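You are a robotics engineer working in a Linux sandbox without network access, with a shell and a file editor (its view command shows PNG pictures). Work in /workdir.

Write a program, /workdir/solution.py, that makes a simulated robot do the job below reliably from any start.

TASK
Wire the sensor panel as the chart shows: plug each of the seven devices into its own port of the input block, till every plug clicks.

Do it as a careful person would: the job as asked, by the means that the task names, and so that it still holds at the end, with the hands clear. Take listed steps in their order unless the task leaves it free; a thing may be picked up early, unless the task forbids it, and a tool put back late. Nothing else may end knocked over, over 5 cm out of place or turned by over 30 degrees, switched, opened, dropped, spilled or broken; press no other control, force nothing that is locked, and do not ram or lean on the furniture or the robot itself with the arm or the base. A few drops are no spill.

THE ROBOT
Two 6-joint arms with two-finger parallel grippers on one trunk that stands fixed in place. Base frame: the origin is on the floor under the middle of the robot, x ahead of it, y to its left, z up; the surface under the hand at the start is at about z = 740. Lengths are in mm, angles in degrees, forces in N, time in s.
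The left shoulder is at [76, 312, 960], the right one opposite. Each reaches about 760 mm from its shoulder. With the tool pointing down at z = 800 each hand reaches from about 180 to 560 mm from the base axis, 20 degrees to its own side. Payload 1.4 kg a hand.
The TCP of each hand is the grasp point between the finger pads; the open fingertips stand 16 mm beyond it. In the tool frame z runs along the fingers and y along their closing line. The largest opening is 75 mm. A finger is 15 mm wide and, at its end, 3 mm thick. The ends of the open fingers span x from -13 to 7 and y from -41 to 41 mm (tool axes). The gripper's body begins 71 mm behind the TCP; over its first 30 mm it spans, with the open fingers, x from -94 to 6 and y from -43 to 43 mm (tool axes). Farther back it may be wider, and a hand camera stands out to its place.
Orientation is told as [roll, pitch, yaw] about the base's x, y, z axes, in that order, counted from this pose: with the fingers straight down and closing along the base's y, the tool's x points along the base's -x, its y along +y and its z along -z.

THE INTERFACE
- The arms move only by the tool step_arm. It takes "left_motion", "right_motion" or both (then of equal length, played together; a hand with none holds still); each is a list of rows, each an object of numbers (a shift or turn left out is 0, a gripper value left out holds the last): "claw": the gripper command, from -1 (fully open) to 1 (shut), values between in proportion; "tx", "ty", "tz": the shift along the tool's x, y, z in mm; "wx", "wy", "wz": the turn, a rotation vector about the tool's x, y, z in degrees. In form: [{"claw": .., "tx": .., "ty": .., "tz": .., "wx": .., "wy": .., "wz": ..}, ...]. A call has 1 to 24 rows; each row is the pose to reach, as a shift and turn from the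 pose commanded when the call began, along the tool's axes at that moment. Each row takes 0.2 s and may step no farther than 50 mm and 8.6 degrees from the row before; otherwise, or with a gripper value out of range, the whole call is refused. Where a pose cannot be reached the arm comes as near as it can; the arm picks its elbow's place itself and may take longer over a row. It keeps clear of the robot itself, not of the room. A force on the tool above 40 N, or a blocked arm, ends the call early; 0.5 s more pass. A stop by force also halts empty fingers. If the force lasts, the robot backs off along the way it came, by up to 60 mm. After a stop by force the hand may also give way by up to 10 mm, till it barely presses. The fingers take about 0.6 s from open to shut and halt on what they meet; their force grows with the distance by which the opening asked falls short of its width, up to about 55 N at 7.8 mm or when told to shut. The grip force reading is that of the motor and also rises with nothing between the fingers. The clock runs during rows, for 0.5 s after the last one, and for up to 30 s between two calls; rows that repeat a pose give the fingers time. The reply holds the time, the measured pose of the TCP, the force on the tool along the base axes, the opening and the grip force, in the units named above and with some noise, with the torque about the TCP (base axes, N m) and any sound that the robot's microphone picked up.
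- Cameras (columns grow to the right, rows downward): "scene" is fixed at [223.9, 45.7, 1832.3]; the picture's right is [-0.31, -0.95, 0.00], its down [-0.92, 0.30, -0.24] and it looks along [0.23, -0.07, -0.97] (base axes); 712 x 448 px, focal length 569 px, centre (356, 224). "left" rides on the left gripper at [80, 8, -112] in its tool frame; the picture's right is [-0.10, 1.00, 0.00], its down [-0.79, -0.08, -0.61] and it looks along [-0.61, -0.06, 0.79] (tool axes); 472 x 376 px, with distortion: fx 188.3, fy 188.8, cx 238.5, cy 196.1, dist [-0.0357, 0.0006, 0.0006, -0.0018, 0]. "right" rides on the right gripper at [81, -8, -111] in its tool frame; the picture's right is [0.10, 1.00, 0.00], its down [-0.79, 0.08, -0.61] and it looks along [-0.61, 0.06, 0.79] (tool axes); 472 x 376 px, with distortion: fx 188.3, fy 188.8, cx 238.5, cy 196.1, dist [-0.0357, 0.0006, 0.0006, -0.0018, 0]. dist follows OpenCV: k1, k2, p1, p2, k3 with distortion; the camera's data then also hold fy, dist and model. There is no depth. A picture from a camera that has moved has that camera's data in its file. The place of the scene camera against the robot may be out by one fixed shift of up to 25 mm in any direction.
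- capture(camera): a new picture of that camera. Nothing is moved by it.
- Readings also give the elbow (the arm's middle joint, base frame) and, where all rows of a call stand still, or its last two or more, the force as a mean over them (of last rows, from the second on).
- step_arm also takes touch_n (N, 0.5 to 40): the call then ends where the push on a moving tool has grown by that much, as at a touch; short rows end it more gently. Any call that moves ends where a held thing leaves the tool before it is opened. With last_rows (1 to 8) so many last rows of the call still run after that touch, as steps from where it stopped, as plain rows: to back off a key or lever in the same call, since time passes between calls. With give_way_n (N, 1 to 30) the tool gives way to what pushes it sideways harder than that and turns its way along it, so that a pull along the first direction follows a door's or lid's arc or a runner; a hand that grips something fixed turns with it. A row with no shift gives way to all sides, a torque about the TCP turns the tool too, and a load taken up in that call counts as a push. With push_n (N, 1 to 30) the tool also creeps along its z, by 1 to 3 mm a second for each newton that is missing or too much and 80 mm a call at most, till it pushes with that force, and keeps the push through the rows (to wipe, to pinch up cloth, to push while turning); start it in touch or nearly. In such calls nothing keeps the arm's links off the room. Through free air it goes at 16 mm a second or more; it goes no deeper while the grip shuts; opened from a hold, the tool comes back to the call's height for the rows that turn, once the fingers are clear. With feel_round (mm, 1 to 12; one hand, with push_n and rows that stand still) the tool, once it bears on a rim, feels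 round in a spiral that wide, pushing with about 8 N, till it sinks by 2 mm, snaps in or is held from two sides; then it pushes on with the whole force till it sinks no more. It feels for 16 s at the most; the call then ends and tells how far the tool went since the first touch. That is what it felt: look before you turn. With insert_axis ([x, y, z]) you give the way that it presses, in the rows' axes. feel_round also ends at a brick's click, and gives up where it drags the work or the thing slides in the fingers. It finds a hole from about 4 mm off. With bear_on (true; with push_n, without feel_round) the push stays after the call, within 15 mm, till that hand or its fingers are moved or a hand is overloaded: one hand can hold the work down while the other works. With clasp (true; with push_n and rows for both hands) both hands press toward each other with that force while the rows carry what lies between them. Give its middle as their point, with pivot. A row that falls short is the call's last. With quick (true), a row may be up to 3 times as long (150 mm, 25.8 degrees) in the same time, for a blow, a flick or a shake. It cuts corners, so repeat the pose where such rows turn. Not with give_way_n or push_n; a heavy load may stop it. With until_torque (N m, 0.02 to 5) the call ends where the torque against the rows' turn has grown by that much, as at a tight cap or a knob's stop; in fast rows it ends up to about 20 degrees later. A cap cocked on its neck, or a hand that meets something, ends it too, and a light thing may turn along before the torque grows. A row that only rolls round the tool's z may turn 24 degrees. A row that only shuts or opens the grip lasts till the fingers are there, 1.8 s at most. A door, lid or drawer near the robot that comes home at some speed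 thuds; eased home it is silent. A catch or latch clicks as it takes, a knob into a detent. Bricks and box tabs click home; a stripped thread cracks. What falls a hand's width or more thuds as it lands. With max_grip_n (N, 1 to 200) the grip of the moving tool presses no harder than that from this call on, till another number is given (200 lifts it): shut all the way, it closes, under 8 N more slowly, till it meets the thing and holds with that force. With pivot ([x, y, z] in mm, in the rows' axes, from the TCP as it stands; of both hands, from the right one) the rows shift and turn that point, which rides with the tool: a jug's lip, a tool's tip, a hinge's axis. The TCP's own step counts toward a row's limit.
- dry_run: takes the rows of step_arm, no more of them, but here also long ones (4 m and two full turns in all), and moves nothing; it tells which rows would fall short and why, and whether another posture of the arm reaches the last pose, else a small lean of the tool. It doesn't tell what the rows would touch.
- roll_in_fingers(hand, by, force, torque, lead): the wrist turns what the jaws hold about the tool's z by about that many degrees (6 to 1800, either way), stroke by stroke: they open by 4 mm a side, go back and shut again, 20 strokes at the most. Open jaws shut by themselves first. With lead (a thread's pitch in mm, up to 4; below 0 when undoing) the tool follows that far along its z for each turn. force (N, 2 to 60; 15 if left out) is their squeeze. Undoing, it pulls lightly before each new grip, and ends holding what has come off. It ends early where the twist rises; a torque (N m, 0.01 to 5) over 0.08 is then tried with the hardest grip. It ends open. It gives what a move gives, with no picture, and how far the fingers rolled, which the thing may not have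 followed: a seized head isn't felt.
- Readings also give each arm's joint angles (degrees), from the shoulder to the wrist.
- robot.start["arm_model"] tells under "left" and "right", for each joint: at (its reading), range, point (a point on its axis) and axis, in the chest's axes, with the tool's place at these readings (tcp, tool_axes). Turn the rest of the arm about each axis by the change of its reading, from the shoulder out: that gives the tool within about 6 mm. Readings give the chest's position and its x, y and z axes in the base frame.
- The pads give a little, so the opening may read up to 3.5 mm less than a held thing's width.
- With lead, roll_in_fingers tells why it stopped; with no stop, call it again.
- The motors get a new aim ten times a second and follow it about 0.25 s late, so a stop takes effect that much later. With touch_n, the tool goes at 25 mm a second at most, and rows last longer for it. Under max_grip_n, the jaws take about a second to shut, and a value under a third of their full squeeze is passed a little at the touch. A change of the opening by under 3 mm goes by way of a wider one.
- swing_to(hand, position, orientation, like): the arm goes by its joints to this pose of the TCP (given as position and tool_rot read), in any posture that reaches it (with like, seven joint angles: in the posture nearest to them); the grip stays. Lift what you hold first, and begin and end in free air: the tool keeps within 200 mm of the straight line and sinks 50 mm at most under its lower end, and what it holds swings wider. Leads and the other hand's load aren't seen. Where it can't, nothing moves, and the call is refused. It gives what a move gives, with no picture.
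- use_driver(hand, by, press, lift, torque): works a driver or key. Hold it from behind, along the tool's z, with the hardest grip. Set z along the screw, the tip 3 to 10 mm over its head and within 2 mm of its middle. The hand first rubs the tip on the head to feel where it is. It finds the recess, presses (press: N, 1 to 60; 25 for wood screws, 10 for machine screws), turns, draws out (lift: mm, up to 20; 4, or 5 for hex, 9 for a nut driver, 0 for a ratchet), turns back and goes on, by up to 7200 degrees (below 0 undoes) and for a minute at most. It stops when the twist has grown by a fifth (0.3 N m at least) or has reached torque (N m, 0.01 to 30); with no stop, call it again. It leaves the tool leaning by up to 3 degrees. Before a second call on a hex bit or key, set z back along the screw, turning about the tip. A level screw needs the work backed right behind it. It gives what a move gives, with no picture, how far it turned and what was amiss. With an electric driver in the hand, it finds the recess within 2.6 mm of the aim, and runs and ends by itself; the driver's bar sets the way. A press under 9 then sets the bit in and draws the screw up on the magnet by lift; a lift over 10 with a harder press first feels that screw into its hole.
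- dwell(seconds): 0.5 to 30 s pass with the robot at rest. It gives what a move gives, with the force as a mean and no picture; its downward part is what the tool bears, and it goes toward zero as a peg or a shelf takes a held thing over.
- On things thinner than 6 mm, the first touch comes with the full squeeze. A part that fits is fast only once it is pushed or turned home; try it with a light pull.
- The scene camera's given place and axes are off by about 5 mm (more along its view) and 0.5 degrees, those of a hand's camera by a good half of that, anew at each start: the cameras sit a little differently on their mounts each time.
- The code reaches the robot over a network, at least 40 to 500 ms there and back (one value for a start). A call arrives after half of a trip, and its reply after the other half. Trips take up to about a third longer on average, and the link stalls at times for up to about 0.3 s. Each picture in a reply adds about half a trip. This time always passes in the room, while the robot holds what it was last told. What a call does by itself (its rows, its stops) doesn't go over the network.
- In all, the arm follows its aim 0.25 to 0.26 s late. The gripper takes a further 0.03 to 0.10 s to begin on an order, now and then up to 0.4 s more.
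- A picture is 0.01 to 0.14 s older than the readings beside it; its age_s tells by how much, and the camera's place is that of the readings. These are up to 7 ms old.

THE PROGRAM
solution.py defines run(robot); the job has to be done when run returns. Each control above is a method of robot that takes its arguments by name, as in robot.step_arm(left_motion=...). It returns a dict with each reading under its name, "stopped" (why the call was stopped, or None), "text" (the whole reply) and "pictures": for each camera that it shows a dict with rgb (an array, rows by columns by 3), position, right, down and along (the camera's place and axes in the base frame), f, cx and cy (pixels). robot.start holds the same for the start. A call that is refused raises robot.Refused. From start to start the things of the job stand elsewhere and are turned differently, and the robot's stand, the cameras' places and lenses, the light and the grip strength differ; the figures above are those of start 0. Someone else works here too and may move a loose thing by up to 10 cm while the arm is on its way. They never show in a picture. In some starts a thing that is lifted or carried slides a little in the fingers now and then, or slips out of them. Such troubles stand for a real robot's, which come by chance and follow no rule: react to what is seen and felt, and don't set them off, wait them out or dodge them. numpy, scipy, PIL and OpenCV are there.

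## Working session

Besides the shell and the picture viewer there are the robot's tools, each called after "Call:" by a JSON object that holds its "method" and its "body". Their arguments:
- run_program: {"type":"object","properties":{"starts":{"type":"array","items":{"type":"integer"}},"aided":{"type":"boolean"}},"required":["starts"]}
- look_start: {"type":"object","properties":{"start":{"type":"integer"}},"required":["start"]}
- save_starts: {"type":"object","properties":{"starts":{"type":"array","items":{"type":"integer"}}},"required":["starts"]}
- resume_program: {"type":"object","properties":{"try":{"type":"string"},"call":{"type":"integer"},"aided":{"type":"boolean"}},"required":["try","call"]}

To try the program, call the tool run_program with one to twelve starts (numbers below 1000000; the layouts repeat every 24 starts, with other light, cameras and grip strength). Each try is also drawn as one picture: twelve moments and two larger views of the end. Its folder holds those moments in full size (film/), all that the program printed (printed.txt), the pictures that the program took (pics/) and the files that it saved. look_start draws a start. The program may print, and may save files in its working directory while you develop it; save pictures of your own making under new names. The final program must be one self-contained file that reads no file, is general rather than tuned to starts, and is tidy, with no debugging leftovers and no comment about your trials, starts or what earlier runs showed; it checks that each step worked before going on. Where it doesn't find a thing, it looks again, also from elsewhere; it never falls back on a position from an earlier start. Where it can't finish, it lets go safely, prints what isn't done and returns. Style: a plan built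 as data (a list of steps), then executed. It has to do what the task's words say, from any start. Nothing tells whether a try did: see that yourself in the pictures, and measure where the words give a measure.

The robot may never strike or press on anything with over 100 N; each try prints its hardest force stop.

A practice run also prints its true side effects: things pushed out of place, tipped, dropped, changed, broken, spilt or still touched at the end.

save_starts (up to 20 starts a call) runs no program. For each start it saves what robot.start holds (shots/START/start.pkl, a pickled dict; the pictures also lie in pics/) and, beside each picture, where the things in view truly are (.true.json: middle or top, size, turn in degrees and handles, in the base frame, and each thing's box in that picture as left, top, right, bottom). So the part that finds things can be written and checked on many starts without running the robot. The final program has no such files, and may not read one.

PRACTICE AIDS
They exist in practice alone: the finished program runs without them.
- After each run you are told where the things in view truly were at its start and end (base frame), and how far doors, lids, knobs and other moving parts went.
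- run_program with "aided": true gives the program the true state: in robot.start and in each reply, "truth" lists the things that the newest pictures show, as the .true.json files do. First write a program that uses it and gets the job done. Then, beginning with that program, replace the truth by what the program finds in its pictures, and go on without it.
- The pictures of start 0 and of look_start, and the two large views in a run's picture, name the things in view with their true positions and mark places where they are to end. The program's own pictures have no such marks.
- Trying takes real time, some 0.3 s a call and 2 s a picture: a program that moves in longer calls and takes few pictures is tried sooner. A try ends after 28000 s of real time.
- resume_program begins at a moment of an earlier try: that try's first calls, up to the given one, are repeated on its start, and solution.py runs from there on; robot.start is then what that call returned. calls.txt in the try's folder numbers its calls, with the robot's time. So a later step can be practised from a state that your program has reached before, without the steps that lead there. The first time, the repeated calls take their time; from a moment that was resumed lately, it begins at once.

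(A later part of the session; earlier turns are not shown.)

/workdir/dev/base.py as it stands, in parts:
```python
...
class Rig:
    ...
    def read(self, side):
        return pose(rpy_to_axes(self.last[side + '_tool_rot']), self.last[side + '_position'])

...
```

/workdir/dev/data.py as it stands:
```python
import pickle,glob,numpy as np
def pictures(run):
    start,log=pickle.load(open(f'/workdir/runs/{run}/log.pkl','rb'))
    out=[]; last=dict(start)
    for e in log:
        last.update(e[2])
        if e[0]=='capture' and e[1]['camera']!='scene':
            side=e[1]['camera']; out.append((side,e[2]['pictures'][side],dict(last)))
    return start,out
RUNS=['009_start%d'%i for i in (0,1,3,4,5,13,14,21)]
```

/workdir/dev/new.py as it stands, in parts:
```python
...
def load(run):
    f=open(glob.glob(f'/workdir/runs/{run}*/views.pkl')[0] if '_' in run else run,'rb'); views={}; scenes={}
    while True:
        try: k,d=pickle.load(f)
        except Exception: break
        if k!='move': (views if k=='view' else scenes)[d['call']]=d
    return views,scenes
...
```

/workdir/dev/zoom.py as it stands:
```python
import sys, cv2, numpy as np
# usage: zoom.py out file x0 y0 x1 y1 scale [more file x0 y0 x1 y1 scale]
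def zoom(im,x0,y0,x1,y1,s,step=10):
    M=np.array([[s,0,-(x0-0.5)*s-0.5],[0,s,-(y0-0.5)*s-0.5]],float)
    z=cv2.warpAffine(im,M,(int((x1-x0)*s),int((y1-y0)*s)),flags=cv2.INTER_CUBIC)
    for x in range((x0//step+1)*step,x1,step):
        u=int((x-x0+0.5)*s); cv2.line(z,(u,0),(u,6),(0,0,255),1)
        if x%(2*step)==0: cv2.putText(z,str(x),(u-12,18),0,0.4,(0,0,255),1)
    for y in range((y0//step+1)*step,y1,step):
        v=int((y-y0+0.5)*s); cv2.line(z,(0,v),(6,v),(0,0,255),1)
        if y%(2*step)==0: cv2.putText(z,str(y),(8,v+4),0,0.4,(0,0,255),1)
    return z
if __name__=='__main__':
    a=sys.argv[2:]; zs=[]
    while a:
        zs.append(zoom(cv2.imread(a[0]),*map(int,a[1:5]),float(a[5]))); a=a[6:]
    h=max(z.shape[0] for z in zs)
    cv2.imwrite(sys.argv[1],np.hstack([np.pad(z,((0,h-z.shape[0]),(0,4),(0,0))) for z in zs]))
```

View /workdir/start0/pics/000_scene.png

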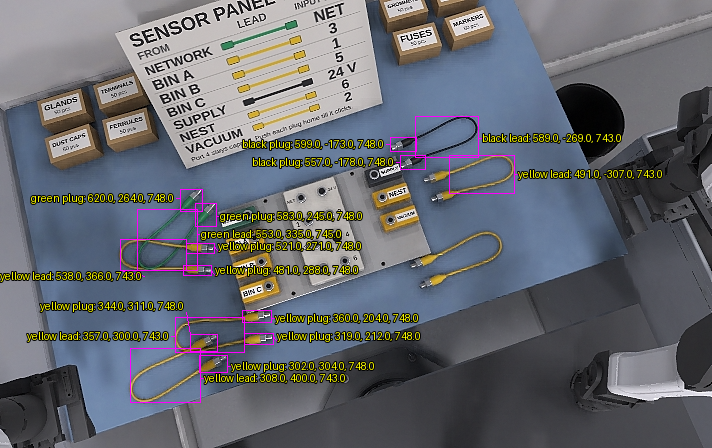

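```bash
cd /workdir; python3 dev/sum.py 019 | cut -c1-230
```

```text
== 019_start1
NETWORK g [85 18 0 32 33] #35 z44 !! a finger stands on something
NETWORK g [125 0 -22 32 33] #53 z-1 b35 d1 s-2 l125 h14/-5/-0.10 !! the plug lies awkwardly
NETWORK g [105 18 0 32 33] #75 z0 b34 d-3 s0 l115 h14/-2/0.13 !! the plug lies awkwardly
NETWORK g [63 0 -10 24] #99 z0 b29 d2 s0 l62 h14/-1/0.27 h14/-0/0.20 y-35 #115(5,4,2)(1,2,2)pp^2 (6,1,-0)(6,1,0)(-9,-1,-3)(7,-0,-0)!! the plug does not click
NETWORK g [59 0 0 32] #198 z2 b29 d0 s6 l58 h14/2/0.31 h15/-1/0.20 y-30 #213(1,1,-3)C^1 OK
NET g [58 8 -10 32] #240 z-0 b32 d2 s-0 l58 h14/0/0.26 h14/-1/0.23 y-25 #251(1,0,-3)C^1 OK
SUPPLY g [59 0 -10 32] #280 z1 b34 d1 s-0 l59 h14/-1/0.58 h14/2/0.27 y20 #296(-0,0,-4)C^0 OK
24 V g [63 -16 28 32] #325 z3 b33 d-4 s-1 l63 h14/4/0.59 h14/-0/0.51 y25 #336(-0,-1,-3)C^1 OK
BIN B g [59 0 -10 32] #363 z1 b34 d1 s0 l59 h14/-1/0.46 h14/-1/0.38 y-20 #379(-0,1,-5)C^0 OK
1 g [63 -8 28 32] #406 z1 b33 d-0 s-3 l63 h14/3/0.38 h14/-1/0.38 y-20 #417(4,0,-2)(4,0,-1)ppC^1 OK
BIN A g [59 0 0 32] #456 z0 b30 d2 s-1 l59 h14/2/0.44 h14/-1/0.32 y-75 #470(-1,0,-4)C^1 OK
3 g [53 -8 0 32] #499 z0 b32 d1 s4 l52 h15/1/0.30 h15/-12/0.26 y-20 #510(-3,2,-0)ppp^9 (-2,2,-3)ppp^12 (0,1,-4)ppp^9 (1,1,-6)ppp^7 (-8,2,-7)ppp^9 (4,-1,-6)ppp^7 !! the plug does not click
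3 g [63 0 0 32] #636 z1 b34 d2 s-2 l63 h14/1/0.31 h14/-1/0.34 y-20 #644(-1,-0,-5)C^1 OK
BIN C g [85 0 0 24 68] #669 z-0 b70 d1 s4 l85 !! the plug lies awkwardly
BIN C g [85 0 0 24 68] #691 z-0 b69 d3 s1 l80 !! the plug lies awkwardly
BIN C g [63 0 10 24] #715 z0 b34 d2 s4 l64 h14/1/0.55 h14/-0/0.33 y-20 #729(-2,0,-5)ppC^1 OK
5 g [56 -16 20 32] #765 z11 !! a finger stands on something
5 g [85 0 0 32 33] #784 z-1 b33 d3 s-1 l85 h14/0/0.33 !! the plug lies awkwardly
5 g [85 0 0 32 33] #808 z-1 b32 d3 s1 l85 h14/-0/0.30 !! the plug lies awkwardly
5 g [63 -8 -28 32] #833 z1 b32 d-1 s-1 l63 h14/4/0.37 h14/-1/0.35 y-20 #842(5,0,-1)(3,-4,2)(6,0,-2)(5,0,-1)(-8,2,-4)ppp^1 (13,1,1)!! the plug does not click
5 g [60 16 10 32] #927 z2 b34 d-2 s3 l60 h14/1/0.32 h14/-0/0.35 y-20 #936(7,-1,-2)(1,-2,-0)ppp^9 (4,-0,-1)(4,-0,-0)(2,-3,2)ppp^1 (11,-0,-3)!! the plug does not click
== 019_start4
NETWORK g [59 0 -10 32] #41 z1 b34 d1 s2 l59 h14/1/0.36 h14/-2/0.24 y-30 #53(4,-2,-1)(-4,1,-4)C^1 OK
NET g [57 8 -20 32] #92 z1 b28 d0 s5 l55 h14/-0/0.32 h14/-2/0.23 y-20 #102(-2,1,-5)ppp^2 (-4,-0,-5)ppp^18 (0,-1,-5)ppp^18 (-0,0,-6)ppp^18 (-9,-1,-10)p^12 (2,-2,-13)ppp^15 !! the plug does not click
NET !! no plug can be taken
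NET g [53 8 28 32] #256 z21 !! a finger stands on something
NET g [105 0 0 32 33] #279 z3 b36 d0 s-6 l91 h14/-0/0.32 !! the plug lies awkwardly
SUPPLY g [63 -8 -20 32] #303 z0 b34 d-0 s-2 l63 h14/5/0.53 h14/0/0.57 y20 #313(-1,0,-2)pC^1 OK
24 V g [59 0 0 32] #344 z1 b33 d1 s2 l58 h14/-0/0.58 h14/-1/0.48 y25 #355(1,1,-5)C^2 OK
BIN B g [59 0 0 32] #384 z2 b34 d-0 s2 l58 h14/0/0.48 h14/-1/0.41 y-20 #397(-1,0,-4)C^1 OK
1 g [63 0 -10 32] #427 z2 b31 d0 s0 l63 h14/2/0.36 h14/-1/0.36 y-20 #438(1,-6,-1)(-2,-3,-1)ppp^16 (1,0,-3)C^1 OK
BIN A g [63 0 -10 32] #490 z5 b31 d-3 s4 l61 h15/0/0.41 h15/-1/0.31 y-65 #504(2,3,1)ppC^0 OK
3 g [57 8 -28 32] #535 z1 b33 d2 s2 l58 h14/6/0.39 h14/-2/0.38 y-20 #543(3,-3,1)(0,-3,1)ppp^1 (-0,1,-7)C^1 OK
BIN C g [59 0 0 32] #600 z2 b33 d-1 s0 l55 h14/0/0.49 h0/-1/0.18 !! the plug is not in the fingers
BIN C g [63 -16 10 32] #629 z2 b28 d-6 s6 l61 h17/-3/0.42 h17/-1/0.35 y-20 #643(-2,-1,-1)ppp^10 (-2,-2,-3)ppp^8 (2,1,-4)ppp^8 (2,-1,-6)ppp^7 (-7,-1,-8)ppp^0 (5,-2,-7)ppp^7 !! the plug does not click
BIN C g [85 0 0 32 33] #771 z1 b31 d1 s1 l98 h14/-0/0.29 !! the plug lies awkwardly
BIN C g [55 0 -10 32] !! the way to the plug is blocked
BIN C g [59 0 0 32] #811 z3 b34 d-1 s2 l57 h14/0/0.51 !! the way to the socket is blocked
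== 019_start5
NETWORK g [63 8 20 32] #38 z-1 b33 d1 s2 l63 h14/-0/0.42 h14/-1/0.24 y-65 #49(1,1,-2)ppp^16 (-1,6,0)(6,5,0)(-1,-0,-3)pC^1 OK
NET g [65 18 0 24 68] #112 z-2 b66 d4 s-0 l43 !! the cable is not in the fingers
NET g [65 18 0 24 68] #134 z1 b64 d-2 s0 l72 !! the plug lies awkwardly
NET g [65 18 0 24 89] #155 z-0 b88 d3 s1 l55 !! the plug lies awkwardly
NET g [65 18 0 24 68] #177 z1 b66 d-1 s-0 l65 !! the plug lies awkwardly
NET g [65 18 0 24 68] #200 z1 b67 d-0 s2 l65 !! the plug lies awkwardly
SUPPLY g [59 0 0 32] #223 z-1 b32 d3 s2 l58 h14/1/0.54 h14/0/0.41 y20 #235(-3,-0,-6)C^1 OK
24 V g [85 -18 0 24 68] #262 z-1 b68 d4 s1 l85 !! the plug lies awkwardly
24 V g [48 0 0 32] #287 z-4 b25 d2 s2 l46 h15/1/0.39 h15/-2/0.47 y20 #297(4,2,1)(-0,1,1)ppp^1 (7,-0,-1)(7,0,-0)(-9,1,-3)ppp^12 (7,0,-1)!! the plug does not click
24 V g [48 0 0 32] #384 z-1 b33 d5 s-1 l48 h14/1/0.50 h14/0/0.51 y20 #394(1,0,-3)C^1 OK
BIN B g [59 0 0 32] #421 z2 b32 d0 s0 l59 h14/0/0.45 h14/-1/0.37 y-20 #436(2,-1,-6)C^0 OK
1 g [85 0 0 32 33] #464 z-1 b32 d3 s-2 l85 h14/0/0.35 !! the plug lies awkwardly
1 g [63 0 0 32] #488 z1 b32 d1 s0 l63 h14/0/0.34 h14/-1/0.36 y-15 #497(0,-0,-6)C^0 OK
BIN A g [59 0 0 32] #522 z2 b32 d0 s3 l59 h14/0/0.44 h14/-1/0.31 y-75 #538(-0,0,-4)C^0 OK
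3 g [56 8 -10 32] #566 z-0 b31 d2 s-1 l56 h14/1/0.37 h14/-0/0.29 y-20 #575(-0,0,-5)C^0 OK
BIN C g [59 8 10 32] #603 z4 b45 d-4 s8 l56 h0/-13/0.20 !! the plug is not in the fingers
BIN C !! no plug can be taken
BIN C g [63 16 -28 32] #636 z3 b32 d-4 s3 l62 h14/3/0.45 h14/-2/0.34 y-20 #649(6,-1,-2)(6,-1,-0)(8,-1,-2)(8,-1,-1)(-4,2,-4)ppp^3 (16,-1,0)!! the plug does not click
BIN C g [56 0 0 32] #724 z-0 b34 d3 s-1 l56 h14/0/0.35 h14/-0/0.30 y-20 #737(2,-1,-4)ppC^-0 OK
5 g [85 0 0 32 33] #768 z-0 b31 d3 s0 l85 h15/-1/0.37 !! the plug lies awkwardly
5 !! no plug can be taken
5 g [59 0 0 32] #822 z8 !! a finger stands on something
5 !! no plug can be taken
== 019_start6
NETWORK g [59 0 10 32] #38 z-0 b33 d3 s-2 l59 h14/-1/0.27 h14/-0/0.22 y-35 #52(-3,-1,-6)C^2 OK
NET g [50 0 0 32] #81 z1 b28 d-1 s5 l48 h15/1/0.28 h15/-1/0.21 y-20 #92(-1,1,-4)C^2 OK
SUPPLY g [59 -8 -10 32] #116 z1 b35 d-2 s2 l59 h15/-1/0.50 h14/-1/0.38 y20 #129(0,-0,-3)C^1 OK
24 V g [85 0 0 32 33] #154 z-1 b33 d3 s2 l75 h14/3/0.43 !! the plug lies awkwardly
24 V g [85 -18 0 32 33] #176 z1 b32 d-3 s-0 l85 h14/1/0.54 !! the plug lies awkwardly
24 V g [105 -18 0 32 33] #200 z2 b33 d-5 s1 l105 h21/6/-0.05 !! the plug is not in the fingers
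24 V g [105 18 0 24 33] #222 z1 b34 d-3 s3 l106 h14/2/0.36 !! the plug lies awkwardly
24 V g [85 -18 0 32 33] #243 z1 b34 d-3 s-2 l85 h14/0/0.52 !! the plug lies awkwardly
BIN B g [59 0 0 32] #269 z2 b33 d-0 s-1 l59 h14/0/0.48 h14/-1/0.32 y-20 #282(0,0,-6)C^1 OK
1 g [63 0 -20 32] #313 z9 !! a finger stands on something
1 g [63 -8 20 32] #335 z1 b36 d-1 s-3 l63 h14/4/0.57 h14/-0/0.43 y-20 #346(2,1,-3)C^1 OK
BIN A g [59 0 0 32] #373 z1 b32 d1 s-2 l58 h14/0/0.46 h14/-1/0.26 y-75 #389(-1,0,-3)C^1 OK
3 g [59 0 10 32] #418 z4 b32 d-1 s2 l58 h14/2/0.34 h14/-1/0.33 y-20 #429(-0,0,-5)C^1 OK
BIN C g [59 0 0 24] #455 z2 b32 d0 s2 l59 h14/0/0.51 h14/-1/0.35 y-20 #471(-1,0,-6)C^0 OK
5 g [63 0 20 32] #500 z1 b36 d2 s-4 l63 h14/2/0.53 h14/-0/0.37 y-20 #511(0,1,-5)C^0 OK
== 019_start7
NETWORK g [59 0 10 32] #38 z-0 b34 d3 s1 l59 h14/2/0.38 h14/-0/0.28 y-30 #52(-3,1,-5)C^2 OK
NET g [85 0 0 32 33] #79 z1 b32 d2 s0 l74 h14/-0/0.37 !! the plug lies awkwardly
NET g [60 0 10 24] #103 z-1 b33 d3 s-1 l60 h14/0/0.26 h14/-0/0.24 y-25 #114(-2,1,-3)C^2 OK
SUPPLY g [59 -8 20 32] #142 z-1 b34 d1 s-3 l59 h14/3/0.60 h14/1/0.55 y20 #156(-1,1,-4)C^1 OK
24 V g [50 0 0 32] #185 z1 b26 d-2 s-1 l47 h15/-1/0.37 h15/-1/0.58 y20 #196(3,2,0)(0,2,0)ppp^17 (0,-1,-3)C^2 OK
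BIN B g [59 0 0 32] #251 z2 b35 d1 s2 l58 h14/1/0.51 h14/-1/0.41 y-20 #265(-0,0,-6)C^1 OK
1 g [63 0 20 32] #292 z1 b32 d1 s-1 l63 h14/1/0.49 h14/-1/0.33 y-20 #303(2,-3,-0)ppp^8 (-6,-1,-3)ppp^8 (1,0,-9)ppp^17 (-3,0,-11)ppp^18 (-8,-2,-9)ppp^16 (4,-0,-9)ppp^14 !! the plug does not click
1 g [61 8 0 32] #430 z4 b36 d-2 s-1 l61 h14/0/0.42 h14/-0/0.41 y-20 #438(0,0,-4)C^1 OK
BIN A g [59 0 0 24] #468 z2 b36 d0 s3 l59 h14/-0/0.55 h14/-1/0.39 y-70 #482(-0,0,-3)C^0 OK
3 g [56 -8 28 32] #510 z-2 b31 d4 s0 l56 h14/4/0.35 h14/-3/0.31 y-20 #521(2,0,-0)ppp^1 (-3,-2,-7)ppp^5 (2,1,-9)ppp^5 (0,1,-10)ppp^7 (-8,-1,-9)ppp^5 (8,-1,-6)ppp^6 !! the plug does not click
3 g [85 0 0 32 33] #645 z1 b36 d2 s2 l85 h14/0/0.44 !! the plug lies awkwardly
3 g [85 0 0 32 33] #670 z0 b35 d2 s1 l85 h14/-0/0.34 !! the plug lies awkwardly
3 g [85 0 0 32 33] #695 z1 b35 d2 s1 l85 h14/-0/0.33 !! the plug lies awkwardly
3 g [85 0 0 32 33] #721 z1 b35 d2 s4 l85 h14/-0/0.34 !! the plug lies awkwardly
BIN C g [85 0 0 24 68] #745 z1 b70 d-4 s-1 l89 !! the plug lies awkwardly
BIN C !! no plug can be taken
BIN C g [125 0 0 24 68] #779 z2 b80 d1 s-3 l123 !! the cable is not in the fingers
BIN C !! no plug can be taken
BIN C g [125 -18 0 24 68] #812 z-2 b74 d4 s1 l125 !! the cable is not in the fingers
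== 019_start8
NETWORK g [59 8 10 32] #42 z0 b34 d-1 s-0 l59 h14/-1/0.47 h14/-1/0.36 y-30 #55(-2,0,-5)C^1 OK
NET g [60 16 -28 32] #84 z11 !! a finger stands on something
NET g [85 0 0 32 33] #103 z-1 b33 d3 s1 l82 h15/1/0.39 !! the plug lies awkwardly
NET g [63 -8 10 32] #130 z2 b32 d-3 s0 l63 h14/1/0.49 h14/-1/0.29 y40 #141(-1,2,1)ppp^12 (-8,0,1)(2,0,0)ppC^1 OK
SUPPLY g [105 -18 0 32 33] #196 z1 b35 d-4 s1 l105 h14/1/0.38 !! the plug lies awkwardly
SUPPLY g [63 -16 -10 32] #222 z-0 b33 d0 s-7 l63 h14/4/0.55 h14/2/0.47 y20 #239(-5,-2,-5)C^1 OK
24 V g [60 -16 28 32] #268 z6 b30 d-6 s-1 l59 h14/5/0.58 h14/7/0.26 y25 #279(-4,2,-13)ppp^15 (-9,2,-13)ppp^18 (-3,1,-16)ppp^1 (-6,-0,-15)ppp^1 (-10,-0,-13)(3,-0,-13)ppp^19 !! the plug does not click
24 V g [85 0 0 32 33] #393 z-2 b31 d4 s1 l100 h14/11/0.42 !! the plug lies awkwardly
24 V g [85 0 0 32 33] #417 z2 b33 d1 s-1 l85 h14/-0/0.52 !! the plug lies awkwardly
24 V g [125 0 22 32 33] #442 z1 b28 d-1 s-0 l125 h14/1/0.11 !! the plug lies awkwardly
24 V g [85 0 0 32 33] #467 z2 b32 d1 s0 l85 h14/1/0.56 !! the plug lies awkwardly
BIN B g [59 0 10 32] #494 z1 b34 d1 s-2 l58 h15/2/0.54 h14/-1/0.36 y-20 #503(-1,0,-6)C^0 OK
1 g [63 0 0 24] #531 z1 b31 d1 s1 l63 h14/2/0.40 h14/-1/0.39 y-20 #540(0,0,-4)C^-0 OK
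BIN A g [63 0 0 32] #566 z0 b34 d2 s-2 l63 h14/-0/0.49 h14/-1/0.32 y-65 #582(-1,0,-5)C^0 OK
3 g [59 0 0 32] #609 z1 b35 d2 s-0 l59 h14/2/0.46 h14/-1/0.37 y-20 #620(-1,0,-6)C^0 OK
BIN C g [59 -8 10 24] #645 z2 b35 d-1 s0 l59 h14/0/0.56 h14/-0/0.45 y-20 #658(-0,1,-5)pC^0 OK
5 g [63 0 10 32] #687 z1 b32 d1 s-0 l63 h14/0/0.51 h14/-1/0.34 y-20 #697(-1,1,-5)C^0 OK
```

```bash
cd /workdir; grep -h WATCH runs/019_start[14]/trace.txt | cut -c1-220; cat dev/new.py
```

```text
#103 t230 c64 WATCH picked [(82, 294, 47, -157, 106), (50, 296, 14, 117, 69), (26, 272, 8, -9, 91), (-10, 264, 8, -4, 91), (-136, 151, 8, 20, 91), (-176, 138, 8, 20, 91), (-114, 243, 8, -5, 91), (-156, 247, 8, -5, 91), (
#105 t236 c65 WATCH hung [(-123, 323, 308, 38, 17), (-49, 293, 119, 73, 10), (-8, 246, 8, 3, 91)]
#107 t239 c65 WATCH sunk [(-124, 323, 236, 38, 17), (-93, 326, 30, 44, 9)]
#109 t245 c66 WATCH hover [(66, 140, 80, 13, 16), (-38, 276, 11, 62, 80), (-116, 228, 8, -8, 91)]
#202 t384 c85 WATCH picked [(126, 292, 41, -157, 95), (-37, 295, 9, 74, 86), (54, 275, 8, 23, 91), (-119, 219, 8, -10, 91)]
#204 t391 c86 WATCH hung [(-136, 309, 314, 99, 5), (-118, 292, 105, 85, 11), (-6, 243, 8, 22, 91)]
#206 t394 c86 WATCH sunk [(-137, 308, 239, 99, 6), (-128, 322, 28, 86, 4), (63, 254, 8, 36, 91), (5, 220, 8, 23, 91)]
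#208 t400 c88 WATCH hover [(68, 141, 81, 79, 5), (-57, 289, 12, 73, 82), (67, 248, 8, 36, 91), (-154, 235, 8, -28, 91)]
#284 t543 c117 WATCH picked [(76, 110, 52, 78, 3), (73, 3, 52, 165, 0), (79, 219, 8, 31, 91), (16, 194, 8, 21, 91), (-126, 129, 8, 19, 91), (-168, 117, 8, 19, 91), (-111, 188, 8, -35, 91), (-147, 208, 8, -32, 92), (130, 
#286 t549 c118 WATCH hung [(-21, -320, 88, -111, 7), (-103, -349, 310, 42, 3)]
#288 t552 c118 WATCH sunk [(-65, -339, 27, -94, 1), (-102, -349, 238, 43, 3)]
#290 t558 c119 WATCH hover [(-27, -285, 9, -42, 89), (72, -149, 80, 53, 3)]
#367 t701 c145 WATCH picked [(69, 137, 52, 78, 3), (70, 30, 52, 165, 0), (69, 247, 39, 21, 91), (8, 219, 8, 16, 91), (-133, 149, 8, 19, 91), (-175, 136, 8, 19, 91), (-120, 208, 8, -35, 91), (-156, 227, 8, -32, 92), (71, 
#369 t707 c146 WATCH hung [(-101, 376, 313, -160, 2), (-63, 409, 88, 64, 6)]
#371 t710 c146 WATCH sunk [(-99, 377, 242, -160, 1), (-66, 400, 27, 60, 13)]
#373 t716 c147 WATCH hover [(-29, 135, 83, -170, 2), (-25, 317, 8, 21, 91)]
#460 t866 c173 WATCH picked [(-28, 135, 52, -170, 1), (23, 29, 52, 126, 3), (-120, 207, 40, -37, 91)]
#462 t872 c173 WATCH hung [(-118, 256, 8, -21, 90), (-135, 261, 9, 132, 95), (-151, 335, 311, -162, 4), (-118, 320, 80, 42, 6)]
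#464 t875 c174 WATCH sunk [(-149, 337, 245, -162, 2), (-115, 327, 27, 53, 4)]
#466 t882 c175 WATCH hover [(20, 138, 86, 134, 2), (-99, 302, 14, 41, 84)]
#719 t1330 c238 WATCH picked [(-109, 294, 40, 6, 87), (-128, 290, 11, 14, 78), (20, 136, 52, 134, 1), (-26, 28, 52, -51, 1)]
#721 t1336 c239 WATCH hung [(-149, 378, 312, -151, 3), (-117, 388, 141, -20, 7)]
#723 t1340 c239 WATCH sunk [(-149, 377, 240, -152, 3), (-119, 392, 61, -17, 8)]
#725 t1347 c240 WATCH hover [(-75, 133, 84, -161, 3), (-76, 268, 13, -24, 68)]
#45 t85 c21 WATCH picked [(158, 247, 39, 10, 91), (122, 215, 8, 15, 91), (56, 257, 8, 6, 91), (14, 255, 8, 6, 91), (-41, 222, 8, 1, 91), (-83, 224, 8, 1, 91), (-150, 241, 8, 0, 91), (-192, 242, 8, 0, 91), (123, -220, 8, 
#49 t98 c24 WATCH hover [(75, 120, 84, -180, 1), (-40, 255, 14, 69, 70), (53, 238, 8, -2, 91), (-83, 213, 8, 0, 91)]
#388 t701 c139 WATCH picked [(75, 123, 52, -179, 1), (-59, 256, 8, 77, 90), (57, 238, 36, -1, 91), (-5, 205, 9, 27, 97), (-89, 209, 8, -2, 91), (73, -26, 52, -65, 1), (72, -133, 52, 40, 1)]
#390 t707 c139 WATCH hung [(-1, 370, 321, -160, 1), (52, 363, 95, 57, 3)]
#392 t710 c139 WATCH sunk [(1, 369, 242, -160, 2), (23, 376, 26, 78, 15)]
#394 t716 c140 WATCH hover [(-21, 123, 83, -170, 1), (26, 299, 8, 10, 91)]
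#494 t886 c173 WATCH picked [(-29, 272, 15, 47, 64), (-21, 124, 52, -170, 1), (25, 16, 52, 129, 1), (6, 203, 43, 50, 98)]
#496 t892 c173 WATCH hung [(78, 344, 8, 20, 91), (-65, 367, 313, -180, 8), (-19, 342, 81, 46, 5)]
#498 t895 c173 WATCH sunk [(-63, 367, 240, 180, 8), (-29, 352, 27, 53, 13)]
#500 t901 c175 WATCH hover [(26, 130, 85, 126, 7), (5, 271, 12, 51, 73)]
#605 t1077 c208 WATCH picked [(27, 122, 52, 125, 1), (-22, 17, 52, 125, 2), (-143, 240, 41, 2, 91), (-191, 220, 8, 0, 91)]
#609 t1089 c210 WATCH hover [(-165, 296, 11, -103, 77), (-178, 259, 8, -32, 91)]
#633 t1136 c223 WATCH picked [(-154, 297, 38, -87, 84), (-164, 255, 41, -2, 102)]
#635 t1142 c224 WATCH hung [(-46, 371, 138, 43, 11), (-98, 376, 313, -169, 16)]
#637 t1145 c224 WATCH sunk [(-49, 371, 51, 40, 11), (-97, 374, 236, -169, 16)]
#639 t1151 c226 WATCH hover [(-37, 275, 8, 30, 90), (-72, 127, 82, -179, 16)]
#815 t1463 c276 WATCH picked [(-107, 367, 40, -43, 87), (-59, 420, 16, -108, 59)]
#817 t1468 c277 WATCH hung [(-139, 372, 318, -179, 3), (-114, 356, 326, 157, 28)]
#819 t1471 c277 WATCH sunk [(-137, 371, 247, -180, 3), (-114, 358, 251, 157, 27)]
import glob,os,sys,pickle,time
sys.path.insert(0,'/workdir/dev')
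for _f in sorted(glob.glob('/workdir/src/*.py')):
    exec(compile(open(_f).read(),_f,'exec'))
from data import *
from zoom import zoom
np.set_printoptions(precision=2,suppress=True,linewidth=200)
def tile(ims,cols):
    h=max(i.shape[0] for i in ims); w=max(i.shape[1] for i in ims)
    rows=(len(ims)+cols-1)//cols
    M=np.zeros((rows*h,cols*w,3),np.uint8)
    for k,i in enumerate(ims): M[(k//cols)*h:(k//cols)*h+i.shape[0],(k%cols)*w:(k%cols)*w+i.shape[1]]=i
    return M
def bgr(view,s=1):
    return cv2.resize(np.ascontiguousarray(view.rgb[:,:,::-1]).clip(0,255).astype(np.uint8),None,fx=s,fy=s,interpolation=cv2.INTER_CUBIC)
def overlay(view,M,T,s=2,without=()):
    im=bgr(view,s)
    idx,uv,n,off,found=M.match(view,T,2,without)
    for p,o,f in zip(uv,off,found):
        cv2.circle(im,tuple(((p+0.5)*s-0.5).round().astype(int)),1,(0,255,0) if f and abs(o)<0.8 else (0,0,255),-1)
    return im
def reading_of(rep,side):
    return pose(Rotation.from_euler('xyz',rep[side+'_tool_rot'],degrees=True).as_matrix()@DOWN_POSE,rep[side+'_position'])
def load(run):
    f=open(glob.glob(f'/workdir/runs/{run}*/views.pkl')[0] if '_' in run else run,'rb'); views={}; scenes={}
    while True:
        try: k,d=pickle.load(f)
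        except Exception: break
        if k!='move': (views if k=='view' else scenes)[d['call']]=d
    return views,scenes
def mkview(d):
    T=d['told']
    v=View(dict(rgb=d['rgb'],f=d['focus'][0],fy=d['focus'][1],cx=d['centre'][0],cy=d['centre'][1],dist=d['dist'],right=T[:3,0],down=T[:3,1],along=T[:3,2],position=T[:3,3]))
    v.T=d['T']; v.blind=v.cover(hand_silhouette(d['gap']),2,d['mount']); v.table_level=d['level']; v.call=d['call']; v.locked=d['locked']
    return v
def mkarm(sc):
    a=Arm.__new__(Arm); vars(a).update(sc['arm']); a.chain=Chain.__new__(Chain); vars(a.chain).update(sc['chain']); return a
def draw_plug(im,v,p,s,col=(0,0,255)):
    toward=v.T[:3,3]-p.at(30); side=unit(np.cross(p.axis,toward))
    b=np.array([0,10.9,11,21.9,22,40,54]); r=plug_radius(b)
    P=np.vstack([p.at(b)+r[:,None]*side,(p.at(b)-r[:,None]*side)[::-1]])
    cv2.polylines(im,[np.round(((v.project(P)+.5)*s-.5)*8).astype(np.int32)],True,col,1,cv2.LINE_AA,3)
def draw_path(im,v,P,s,col=(255,0,255)):
    for u in v.project(P): cv2.circle(im,tuple(np.round((u+.5)*s-.5).astype(int).tolist()),1,col,-1)
def note(*a): pass
def keep(*a): pass
```

```bash
cd /workdir; python3 dev/tru.py 019_start1,019_start4,019_start5,019_start6,019_start7,019_start8 | cut -c1-140; cat dev/crop.py
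```

```text
t1 NETWORK #99 ly[-3,-2,1|15] ho[-3,0,3|16] ho[-1,0,2|-164] be[-1,0,2|-164] lo[-1,-1,2|-163] ho[-1,-2,3|-163]
t1 NETWORK #198 ly[0,5,0|0] ho[-1,1,0|6] ho[1,0,0|-175] be[0,0,0|-175] lo[1,-1,-1|-177]
t1 NET #240 ly[-1,-2,-1|-15] ho[-1,0,0|-18] ho[-1,-1,0|-173] be[0,0,-1|-177] lo[-1,-1,-1|-179]
t1 SUPPLY #280 ly[0,-4,0|1] ho[0,0,2|3] ho[1,0,-1|-177] be[0,2,-2|-178] lo[0,0,-2|-179]
t1 24 V #325 ly[0,3,-2|-6] ho[1,1,-1|-13] ho[1,1,-1|-177] be[1,1,-2|-178] lo[0,1,-1|-178]
t1 BIN B #363 ly[0,-1,0|1] ho[0,1,0|1] ho[0,1,0|-179] be[1,-1,0|-179] lo[1,-1,0|-180]
t1 1 #406 ly[-2,-1,0|6] ho[-1,-1,0|-1] ho[0,-1,1|-171] be[0,0,1|-172] lo[-1,0,0|-174] ho[-1,-1,1|-173]
t1 BIN A #456 ly[0,-1,-1|1] ho[0,0,-1|1] ho[1,0,-1|-178] be[0,0,0|-178] lo[1,-1,0|-179]
t1 3 #499 ly[2,6,-7|6] ho[0,0,-7|6] ho[0,0,4|-150] be[1,-1,4|-151] lo[0,0,4|-152] ho[1,-1,5|-144]
t1 3 #636 ly[0,-2,-1|1] ho[1,0,-1|1] ho[2,-1,0|-177] be[1,-1,-1|-178] lo[1,0,-1|-179]
t1 BIN C #715 ly[-1,5,2|-5] ho[-1,0,-1|-2] ho[0,0,0|-177] be[0,1,-2|-177] lo[0,0,-1|-176]
t1 5 #833 ly[-2,-3,1|13] ho[-2,0,0|18] ho[-1,-1,2|-169] be[-1,-1,1|-170] lo[-1,0,1|-170] ho[-1,0,1|-172]
t1 5 #927 ly[-1,4,-2|-9] ho[5,0,0|-10] ho[5,0,0|-175] be[6,0,0|-175] lo[5,0,-1|-171] ho[5,0,0|-174]
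t4 NETWORK #41 ly[0,0,1|1] ho[3,1,1|1] ho[3,-1,1|-179] be[2,-2,1|-179] lo[4,-1,-1|-175] ho[1,1,0|-175]
t4 NET #92 ly[-1,3,0|-18] ho[-9,-1,1|-21] ho[-9,-1,2|-170] be[-8,-1,0|-171] lo[-9,-1,0|-171] ho[-9,-1,3|-166]
t4 SUPPLY #303 ly[0,-4,0|4] ho[2,0,-1|4] ho[2,0,-2|-179] be[1,0,-3|-179] lo[3,-1,-2|-177]
t4 24 V #344 ly[0,2,-1|1] ho[0,0,-1|1] ho[0,-1,1|-177] be[-1,-1,-1|-178] lo[0,-1,0|-179]
t4 BIN B #384 ly[0,2,1|1] ho[1,0,0|2] ho[0,0,1|-179] be[0,0,0|-179] lo[1,-1,0|-180]
t4 1 #427 ly[0,-1,-1|1] ho[1,0,-3|0] ho[1,0,-1|-179] be[0,-1,-2|-179] lo[1,0,-2|-179] ho[0,-1,0|-180]
t4 BIN A #490 ly[-1,3,0|7] ho[-4,0,0|9] ho[-3,-1,1|-173] be[-4,-2,0|-173] lo[-3,0,1|-171]
t4 3 #535 ly[2,-1,-2|-14] ho[0,1,-3|-15] ho[-1,0,1|-168] be[0,0,1|-168] lo[0,-1,2|-170] ho[-1,-1,1|-169]
t4 BIN C #629 ly[-3,7,3|9] ho[-4,-1,1|10] ho[-4,0,3|-164] be[-4,0,2|-164] lo[-4,0,2|-165] ho[-4,-2,3|-157]
t5 NETWORK #38 ly[0,5,2|4] ho[3,0,0|5] ho[5,-1,-1|-179] be[6,-1,-2|-179] lo[5,0,-1|-178] ho[4,-1,0|-172]
t5 SUPPLY #223 ly[0,0,0|1] ho[1,0,-1|1] ho[2,0,0|-179] be[3,0,-1|-178] lo[3,0,-1|-179]
t5 24 V #287 ly[-2,2,1|-49] ho[-1,0,-1|-44] ho[0,0,2|-165] be[-1,0,1|-166] lo[-1,0,2|-167] ho[-1,-1,2|-166]
t5 24 V #384 ly[-1,-1,1|-83] ho[-1,0,-1|-84] ho[0,0,-1|-176] be[0,1,-1|-176] lo[0,0,0|-178]
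t5 BIN B #421 ly[0,1,1|1] ho[0,0,0|1] ho[-1,0,0|-178] be[1,2,0|-179] lo[-1,1,0|-179]
t5 1 #488 ly[0,0,-2|1] ho[0,-1,-1|0] ho[0,0,-1|-178] be[1,0,1|-179] lo[0,0,-2|-180]
t5 BIN A #522 ly[0,3,0|1] ho[0,0,0|1] ho[1,-1,-1|-178] be[2,-1,-1|-178] lo[1,-1,0|-179]
t5 3 #566 ly[0,-3,-1|-23] ho[-1,-1,-1|-22] ho[-1,0,0|-179] be[1,0,0|-179] lo[-1,-1,-1|-178]
t5 BIN C #636 ly[0,0,-1|-7] ho[-2,0,0|-6] ho[-2,0,1|-169] be[-1,1,1|-169] lo[-3,1,1|-169] ho[-2,0,1|-171]
t5 BIN C #724 ly[2,0,0|-5] ho[2,0,0|-5] ho[1,1,0|-172] be[2,0,0|-172] lo[1,1,0|-174]
t6 NETWORK #38 ly[0,-1,2|1] ho[2,0,0|3] ho[2,-1,0|-179] be[3,1,0|-179] lo[3,1,0|-179]
t6 NET #81 ly[0,5,-1|-36] ho[-3,0,-1|-41] ho[-1,0,0|-177] be[-1,-1,-1|-176] lo[-2,0,-2|-175]
t6 SUPPLY #116 ly[0,-1,-1|2] ho[1,-1,0|3] ho[-1,-1,0|-180] be[-1,0,0|-180] lo[0,0,0|-179]
t6 BIN B #269 ly[0,-1,-1|1] ho[0,0,0|1] ho[0,0,0|-178] be[1,0,-1|-179] lo[0,0,0|-179]
t6 1 #335 ly[0,-1,-2|-2] ho[-1,-2,-1|-5] ho[0,-2,0|-176] be[0,-1,-1|-176] lo[-1,-1,0|-177]
t6 BIN A #373 ly[0,-1,0|1] ho[0,0,-1|3] ho[1,-1,0|-178] be[3,0,0|-178] lo[1,-1,-1|-179]
t6 3 #418 ly[0,3,-2|0] ho[0,-1,-1|0] ho[0,0,0|-178] be[1,-1,-1|-179] lo[0,-1,0|-180]
t6 BIN C #455 ly[0,2,-1|1] ho[-1,0,-1|0] ho[1,0,0|-178] be[2,-1,0|-178] lo[0,0,0|-179]
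t6 5 #500 ly[-1,-3,0|5] ho[1,-1,-1|2] ho[1,0,0|-177] be[1,-1,-1|-177] lo[1,-1,-1|-179]
t7 NETWORK #38 ly[0,1,0|1] ho[2,2,0|1] ho[3,0,0|-177] be[3,0,-1|-178] lo[4,0,1|-178]
t7 NET #103 ly[1,1,0|-4] ho[2,0,1|-5] ho[3,0,1|-175] be[3,-2,0|-177] lo[3,-1,1|-177]
t7 SUPPLY #142 ly[0,-1,-1|-2] ho[1,0,0|0] ho[2,0,-1|-175] be[1,0,0|-175] lo[3,0,-1|-177]
t7 24 V #185 ly[0,-2,0|-34] ho[-2,0,0|-34] ho[-1,0,0|-179] be[-1,1,1|-178] lo[-1,0,1|-177] ho[-1,0,1|-178]
t7 BIN B #251 ly[0,1,0|1] ho[1,0,0|0] ho[1,0,0|-179] be[0,-2,-1|-178] lo[0,0,0|-179]
t7 1 #292 ly[0,1,0|2] ho[0,0,1|2] ho[2,-1,0|-177] be[2,-2,-1|-178] lo[2,0,0|-176] ho[-1,-1,2|-165]
t7 1 #430 ly[1,-2,0|-3] ho[-1,0,1|-5] ho[0,0,0|-176] be[1,-1,1|-177] lo[1,0,0|-178]
t7 BIN A #468 ly[0,3,1|1] ho[0,0,0|2] ho[1,-1,0|-178] be[2,-2,0|-178] lo[1,-1,0|-178]
t7 3 #510 ly[3,3,0|-12] ho[2,0,0|-19] ho[4,-1,2|-165] be[3,-2,2|-166] lo[4,-1,2|-168] ho[-1,-1,5|-150]
t8 NETWORK #42 ly[0,0,-1|2] ho[1,0,1|3] ho[2,0,0|-179] be[2,-1,0|-179] lo[2,-1,0|-179]
t8 NET #130 ly[0,1,0|-1] ho[-3,-1,-1|-2] ho[-2,0,1|-176] be[-4,2,1|-177] lo[-2,-1,1|-179] ho[-3,0,0|-177]
t8 SUPPLY #222 ly[2,-5,1|1] ho[6,0,0|4] ho[14,1,0|-178] be[6,-1,-2|-177] lo[6,1,-2|-176]
t8 24 V #268 ly[0,2,0|-13] ho[-1,1,0|-14] ho[-4,1,-7|-131] be[-5,1,-7|-136] lo[-4,-1,-7|-136] ho[-6,0,-11|-117]
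t8 BIN B #494 ly[0,-1,0|1] ho[0,0,-1|1] ho[1,0,-1|-178] be[1,0,0|-178] lo[1,-1,0|-179]
t8 1 #531 ly[0,2,0|1] ho[0,-1,-1|0] ho[1,-1,-1|-178] be[1,0,0|-179] lo[0,0,0|-180]
t8 BIN A #566 ly[0,-2,0|1] ho[2,0,-1|1] ho[1,0,0|-178] be[3,-2,-1|-178] lo[3,0,0|-178]
t8 3 #609 ly[-1,1,0|2] ho[1,-1,0|1] ho[1,-1,0|-177] be[2,-2,-2|-178] lo[1,0,-1|-180]
t8 BIN C #645 ly[0,1,1|0] ho[-1,0,0|-1] ho[1,0,0|-178] be[1,0,0|-178] lo[0,-1,0|-179]
t8 5 #687 ly[0,1,0|1] ho[1,-1,0|0] ho[0,-1,0|-178] be[0,0,0|-179] lo[1,-1,-1|-179]
# crop.py run scale cols x0 y0 x1 y1 call...
exec(open('/workdir/dev/new.py').read())
run,s,cols=sys.argv[1],float(sys.argv[2]),int(sys.argv[3]); x0,y0,x1,y1=map(int,sys.argv[4:8])
views,scenes=load(run); ims=[]
for a in sys.argv[8:]:
    v=mkview(views[int(a)]); im=bgr(v,s)[int(y0*s):int(y1*s),int(x0*s):int(x1*s)].copy()
    if im.mean()<80: im=np.clip(im*(80/im.mean()),0,255).astype(np.uint8)
    cv2.putText(im,a,(4,16),0,0.55,(0,255,255),2); ims.append(im)
cv2.imwrite('/workdir/tmp/a.png',tile(ims,cols))
```

```bash
cd /workdir; grep -n "hold gap" runs/019_start1/trace.txt | awk '{print $1}' | tr '\n' ' '; python3 - <<'E'
exec(open('/workdir/dev/new.py').read())
views,scenes=load('019_start1')
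print([c for c in views if 465<c<475 or 505<c<515 or 838<c<846 or 375<c<382 or 110<c<118 or 930<c<940])
E
```

```text
91:#56 128:#78 162:#102 174:#110 193:#120 217:#137 234:#146 251:#155 268:#164 323:#201 335:#209 385:#243 391:#246 444:#283 456:#291 510:#328 516:#331 567:#366 579:#374 631:#409 637:#412 656:#422 710:#459 722:#467 772:#502 778:#505 804:#524 830:#543 852:#560 878:#579 904:#598 960:#639 966:#642 1076:#718 1088:#726 1175:#787 1212:#811 1250:#836 1256:#839 1271:#847 1290:#857 1305:#865 1324:#875 1350:#894 1405:#930 1411:#933 1426:#941 1452:#960 1471:#970 1486:#978 1512:#997 [112, 376, 467, 469, 473, 507, 513, 839, 841, 845, 933, 935, 939]
```

```bash
cd /workdir; python3 dev/crop.py 019_start1 5 3 180 150 290 250 376 467 505 839 933 110
```

```text
(no output)
```

View /workdir/tmp/a.png

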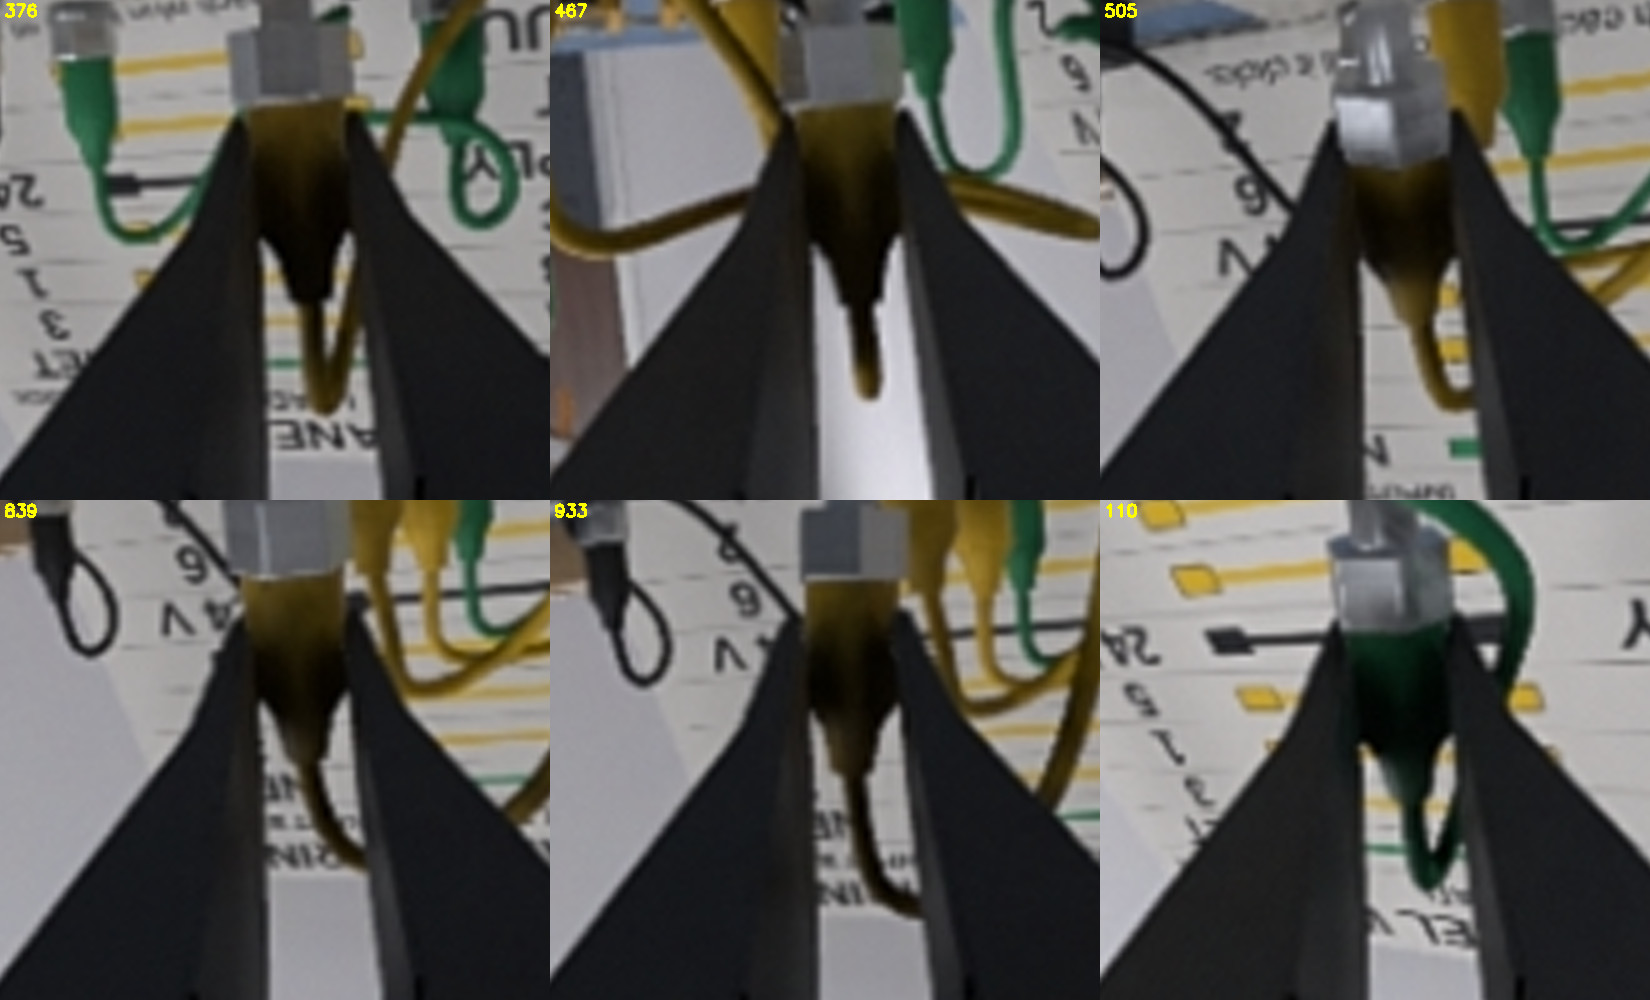

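```bash
cd /workdir; for r in 019_start7 019_start6 019_start8 019_start1 019_start5; do echo == $r; grep -E "STEP plug_in|lay down|survey|ties" runs/$r/trace.txt | grep -B2 -A2 "lay down" | grep -v survey | cut -c1-150; done 2>&1 | head -90
```

```text
== 019_start7
#73 t133 c31 ties [(([-11., 213.,  12.]), 0.74)]
#82 t153 c34 lay down [-77. 232.   8.] 172 2 74 16.3
#97 t180 c43 ties [(([-81., 229.,  10.]), 0.08)]
--
#286 t511 c103 ties [(([-57., 281.,   8.]), 1.07), (([-153.,  201.,    8.]), -0.9), (([ 22., 237.,   8.]), -0.92), (([ 46., 219.,   8.]), -0.94), (([-
#405 t682 c113 lay down [-101.  293.    8.] 142 2 63 5.6
#421 t718 c123 ties [(([-195.,  197.,    8.]), -0.92), (([-153.,  201.,    8.]), -0.89), (([-98., 280.,   9.]), 0.19), (([ 23., 218.,   8.]), -0.88), 
--
#503 t864 c151 ties [(([ 16., 268.,  12.]), 1.05), (([-195.,  197.,    8.]), -1.02), (([-154.,  201.,    8.]), -1.02), (([ 45., 163.,  32.]), -0.08)]
#622 t1041 c164 lay down [-38. 299.   8.] 137 2 63 4.3
#638 t1078 c171 ties [(([-100.,  222.,    8.]), 0.65)]
#648 t1094 c174 lay down [-53. 293.   8.] 142 2 85 4.2
#663 t1123 c183 ties [(([-151.,    9.,    8.]), -1.07), (([-48., 264.,   8.]), 1.03), (([-174.,   11.,    8.]), -1.05)]
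#673 t1142 c186 lay down [-23. 304.   8.] 132 2 85 4.1
#688 t1171 c194 ties [(([-151.,    9.,    8.]), -1.06), (([-20., 286.,   8.]), 1.04), (([-174.,   11.,    8.]), -1.04)]
#698 t1190 c197 lay down [-23. 304.   8.] 132 2 85 4.1
#713 t1219 c205 ties [(([-20., 285.,   8.]), 1.03), (([-151.,    9.,    8.]), -1.06), (([-174.,   10.,    8.]), -1.04)]
#724 t1238 c207 lay down [-23. 304.   8.] 132 2 85 4.1
#728 t1246 c208 === STEP plug_in ['BIN C', '5']
#747 t1283 c219 lay down [-170.  230.    8.] -75 2 89 4.1
== 019_start6
#148 t272 c68 ties [(([ -72., -205.,   12.]), -0.19)]
#157 t288 c70 lay down [ -93. -205.    8.] 178 2 75 22.4
#170 t319 c83 ties [(([ -92., -197.,    8.]), -0.2)]
#179 t335 c86 lay down [ -93. -205.    8.] 178 2 85 22.4
#192 t364 c100 ties [(([ -87., -200.,    8.]), 0.13), (([   8., -200.,   13.]), 0.03)]
#214 t406 c116 ties [(([ -85., -200.,    8.]), 0.13), (([ -18., -190.,   11.]), 0.04)]
#225 t424 c118 lay down [ -93. -205.    8.] 178 2 106 25.6
#237 t452 c130 ties [(([ -91., -197.,    8.]), 0.13), (([ -15., -190.,   12.]), 0.06)]
#246 t468 c133 lay down [ -93. -205.    8.] 178 2 85 24.0
#250 t475 c134 === STEP plug_in ['BIN B', '1']
== 019_start8
#97 t180 c42 ties [(([-18., 258.,   9.]), 0.74)]
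#106 t198 c44 lay down [-32. 277.   8.] 152 2 82 8.7
#121 t226 c54 ties [(([-32., 267.,   8.]), 0.15)]
#180 t314 c61 === STEP plug_in ['SUPPLY', '24 V']
#199 t359 c76 lay down [ 118. -296.    8.] 75 2 85 4.2
#249 t452 c93 === STEP plug_in ['24 V', 'SUPPLY']
#260 t474 c101 ties [(([ -22., -263.,   10.]), 1.07)]
#370 t629 c112 lay down [ -67. -245.    8.] -167 2 85 8.0
#386 t662 c122 ties [(([ -53., -237.,   12.]), 1.12)]
#396 t680 c124 lay down [ -67. -245.    8.] -167 2 100 8.0
#411 t709 c135 ties [(([ -45., -224.,    8.]), 1.12), (([  22., -190.,   21.]), -0.26)]
#420 t728 c138 lay down [ -67. -245.    8.] -167 2 85 11.3
#435 t758 c148 ties [(([ -38., -215.,    8.]), 1.1), (([  17., -191.,   19.]), 0.06), (([ -19., -190.,   10.]), 0.04)]
#445 t778 c151 lay down [ -67. -245.    8.] -167 2 125 8.1
#460 t808 c159 ties [(([ -68., -241.,    8.]), 1.13)]
#470 t826 c162 lay down [ -67. -245.    8.] -167 2 85 7.9
#474 t834 c162 === STEP plug_in ['BIN B', '1']
== 019_start1
#56 t118 c30 lay down [ 86. 329.   8.] -75 2 125 4.1
#78 t177 c53 lay down [ 86. 296.   8.] -75 2 115 4.1
#173 t312 c72 lay down [118. 296.   8.] -75 2 63 4.6
#223 t419 c88 === STEP plug_in ['NET', 'NETWORK']
--
#491 t923 c183 ties [(([-88., 292.,  14.]), 0.12), (([-124.,  260.,    8.]), 0.06), (([-107.,  253.,    8.]), -0.43)]
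#614 t1108 c194 lay down [-23. 304.   8.] 132 2 63 5.3
#630 t1146 c204 ties [(([-123.,  263.,    8.]), -1.07), (([-30., 312.,   8.]), 0.16), (([-102.,  261.,    8.]), -1.06)]
#654 t1194 c210 === STEP plug_in ['BIN C', '5']
#671 t1232 c221 lay down [-106.  296.    8.] -75 2 85 4.1
#693 t1279 c228 lay down [-106.  296.    8.] -75 2 80 4.1
#744 t1376 c241 === STEP plug_in ['5', 'BIN C']
--
#778 t1442 c253 ties [(([-71., 257.,   8.]), 0.1)]
#787 t1458 c256 lay down [-88. 309.   8.] 122 2 85 4.0
#802 t1488 c260 ties [(([-83., 277.,   8.]), 0.07)]
#811 t1504 c263 lay down [-88. 309.   8.] 122 2 85 4.0
#826 t1533 c268 ties [(([-87., 281.,   8.]), 0.01)]
#903 t1636 c277 lay down [-104.  307.    8.] 127 2 63 4.0
#919 t1673 c284 ties [(([-96., 279.,  10.]), 0.22), (([ 81., -33.,  46.]), -0.01)]
#1004 t1790 c293 lay down [-104.  307.    8.] 127 2 63 4.0
== 019_start5
#256 t512 c131 ties [(([ -72., -208.,   19.]), -0.18), (([ -41., -197.,   12.]), 0.03)]
#264 t536 c135 lay down [ -77. -232.    8.] -172 2 85 27.5
#279 t566 c147 ties [(([-103., -207.,   18.]), 0.14)]
#363 t670 c157 lay down [ -77. -232.    8.] -172 2 85 9.1
#378 t703 c170 ties [(([ -78., -235.,   25.]), 0.15), (([-164., -202.,    8.]), -0.7), (([ -68., -208.,    8.]), -0.48)]
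--
#457 t848 c204 ties [(([-47., 255.,   8.]), -0.89), (([-164.,  122.,    8.]), -0.81), (([  4., 285.,   8.]), 0.99), (([-123.,  116.,    8.]), -0.8), (
#467 t868 c207 lay down [  8. 307.   8.] 107 2 85 6.0
#482 t897 c220 ties [(([  7., 305.,   8.]), 1.06), (([-47., 255.,   8.]), -0.86), (([-164.,  122.,    8.]), -0.81), (([-123.,  116.,    8.]), -0.8), (
--
#703 t1293 c311 lay down [-170.  230.    8.] -75 2 63 4.1
#751 t1391 c331 === STEP plug_in ['5', 'BIN C']
#762 t1414 c340 ties [(([ -4., 265.,   8.]), 0.96), (([ 91., -36.,  42.]), -0.05)]
#771 t1432 c343 lay down [-56. 309.   8.] 112 2 85 4.2
#786 t1464 c351 ties []
```

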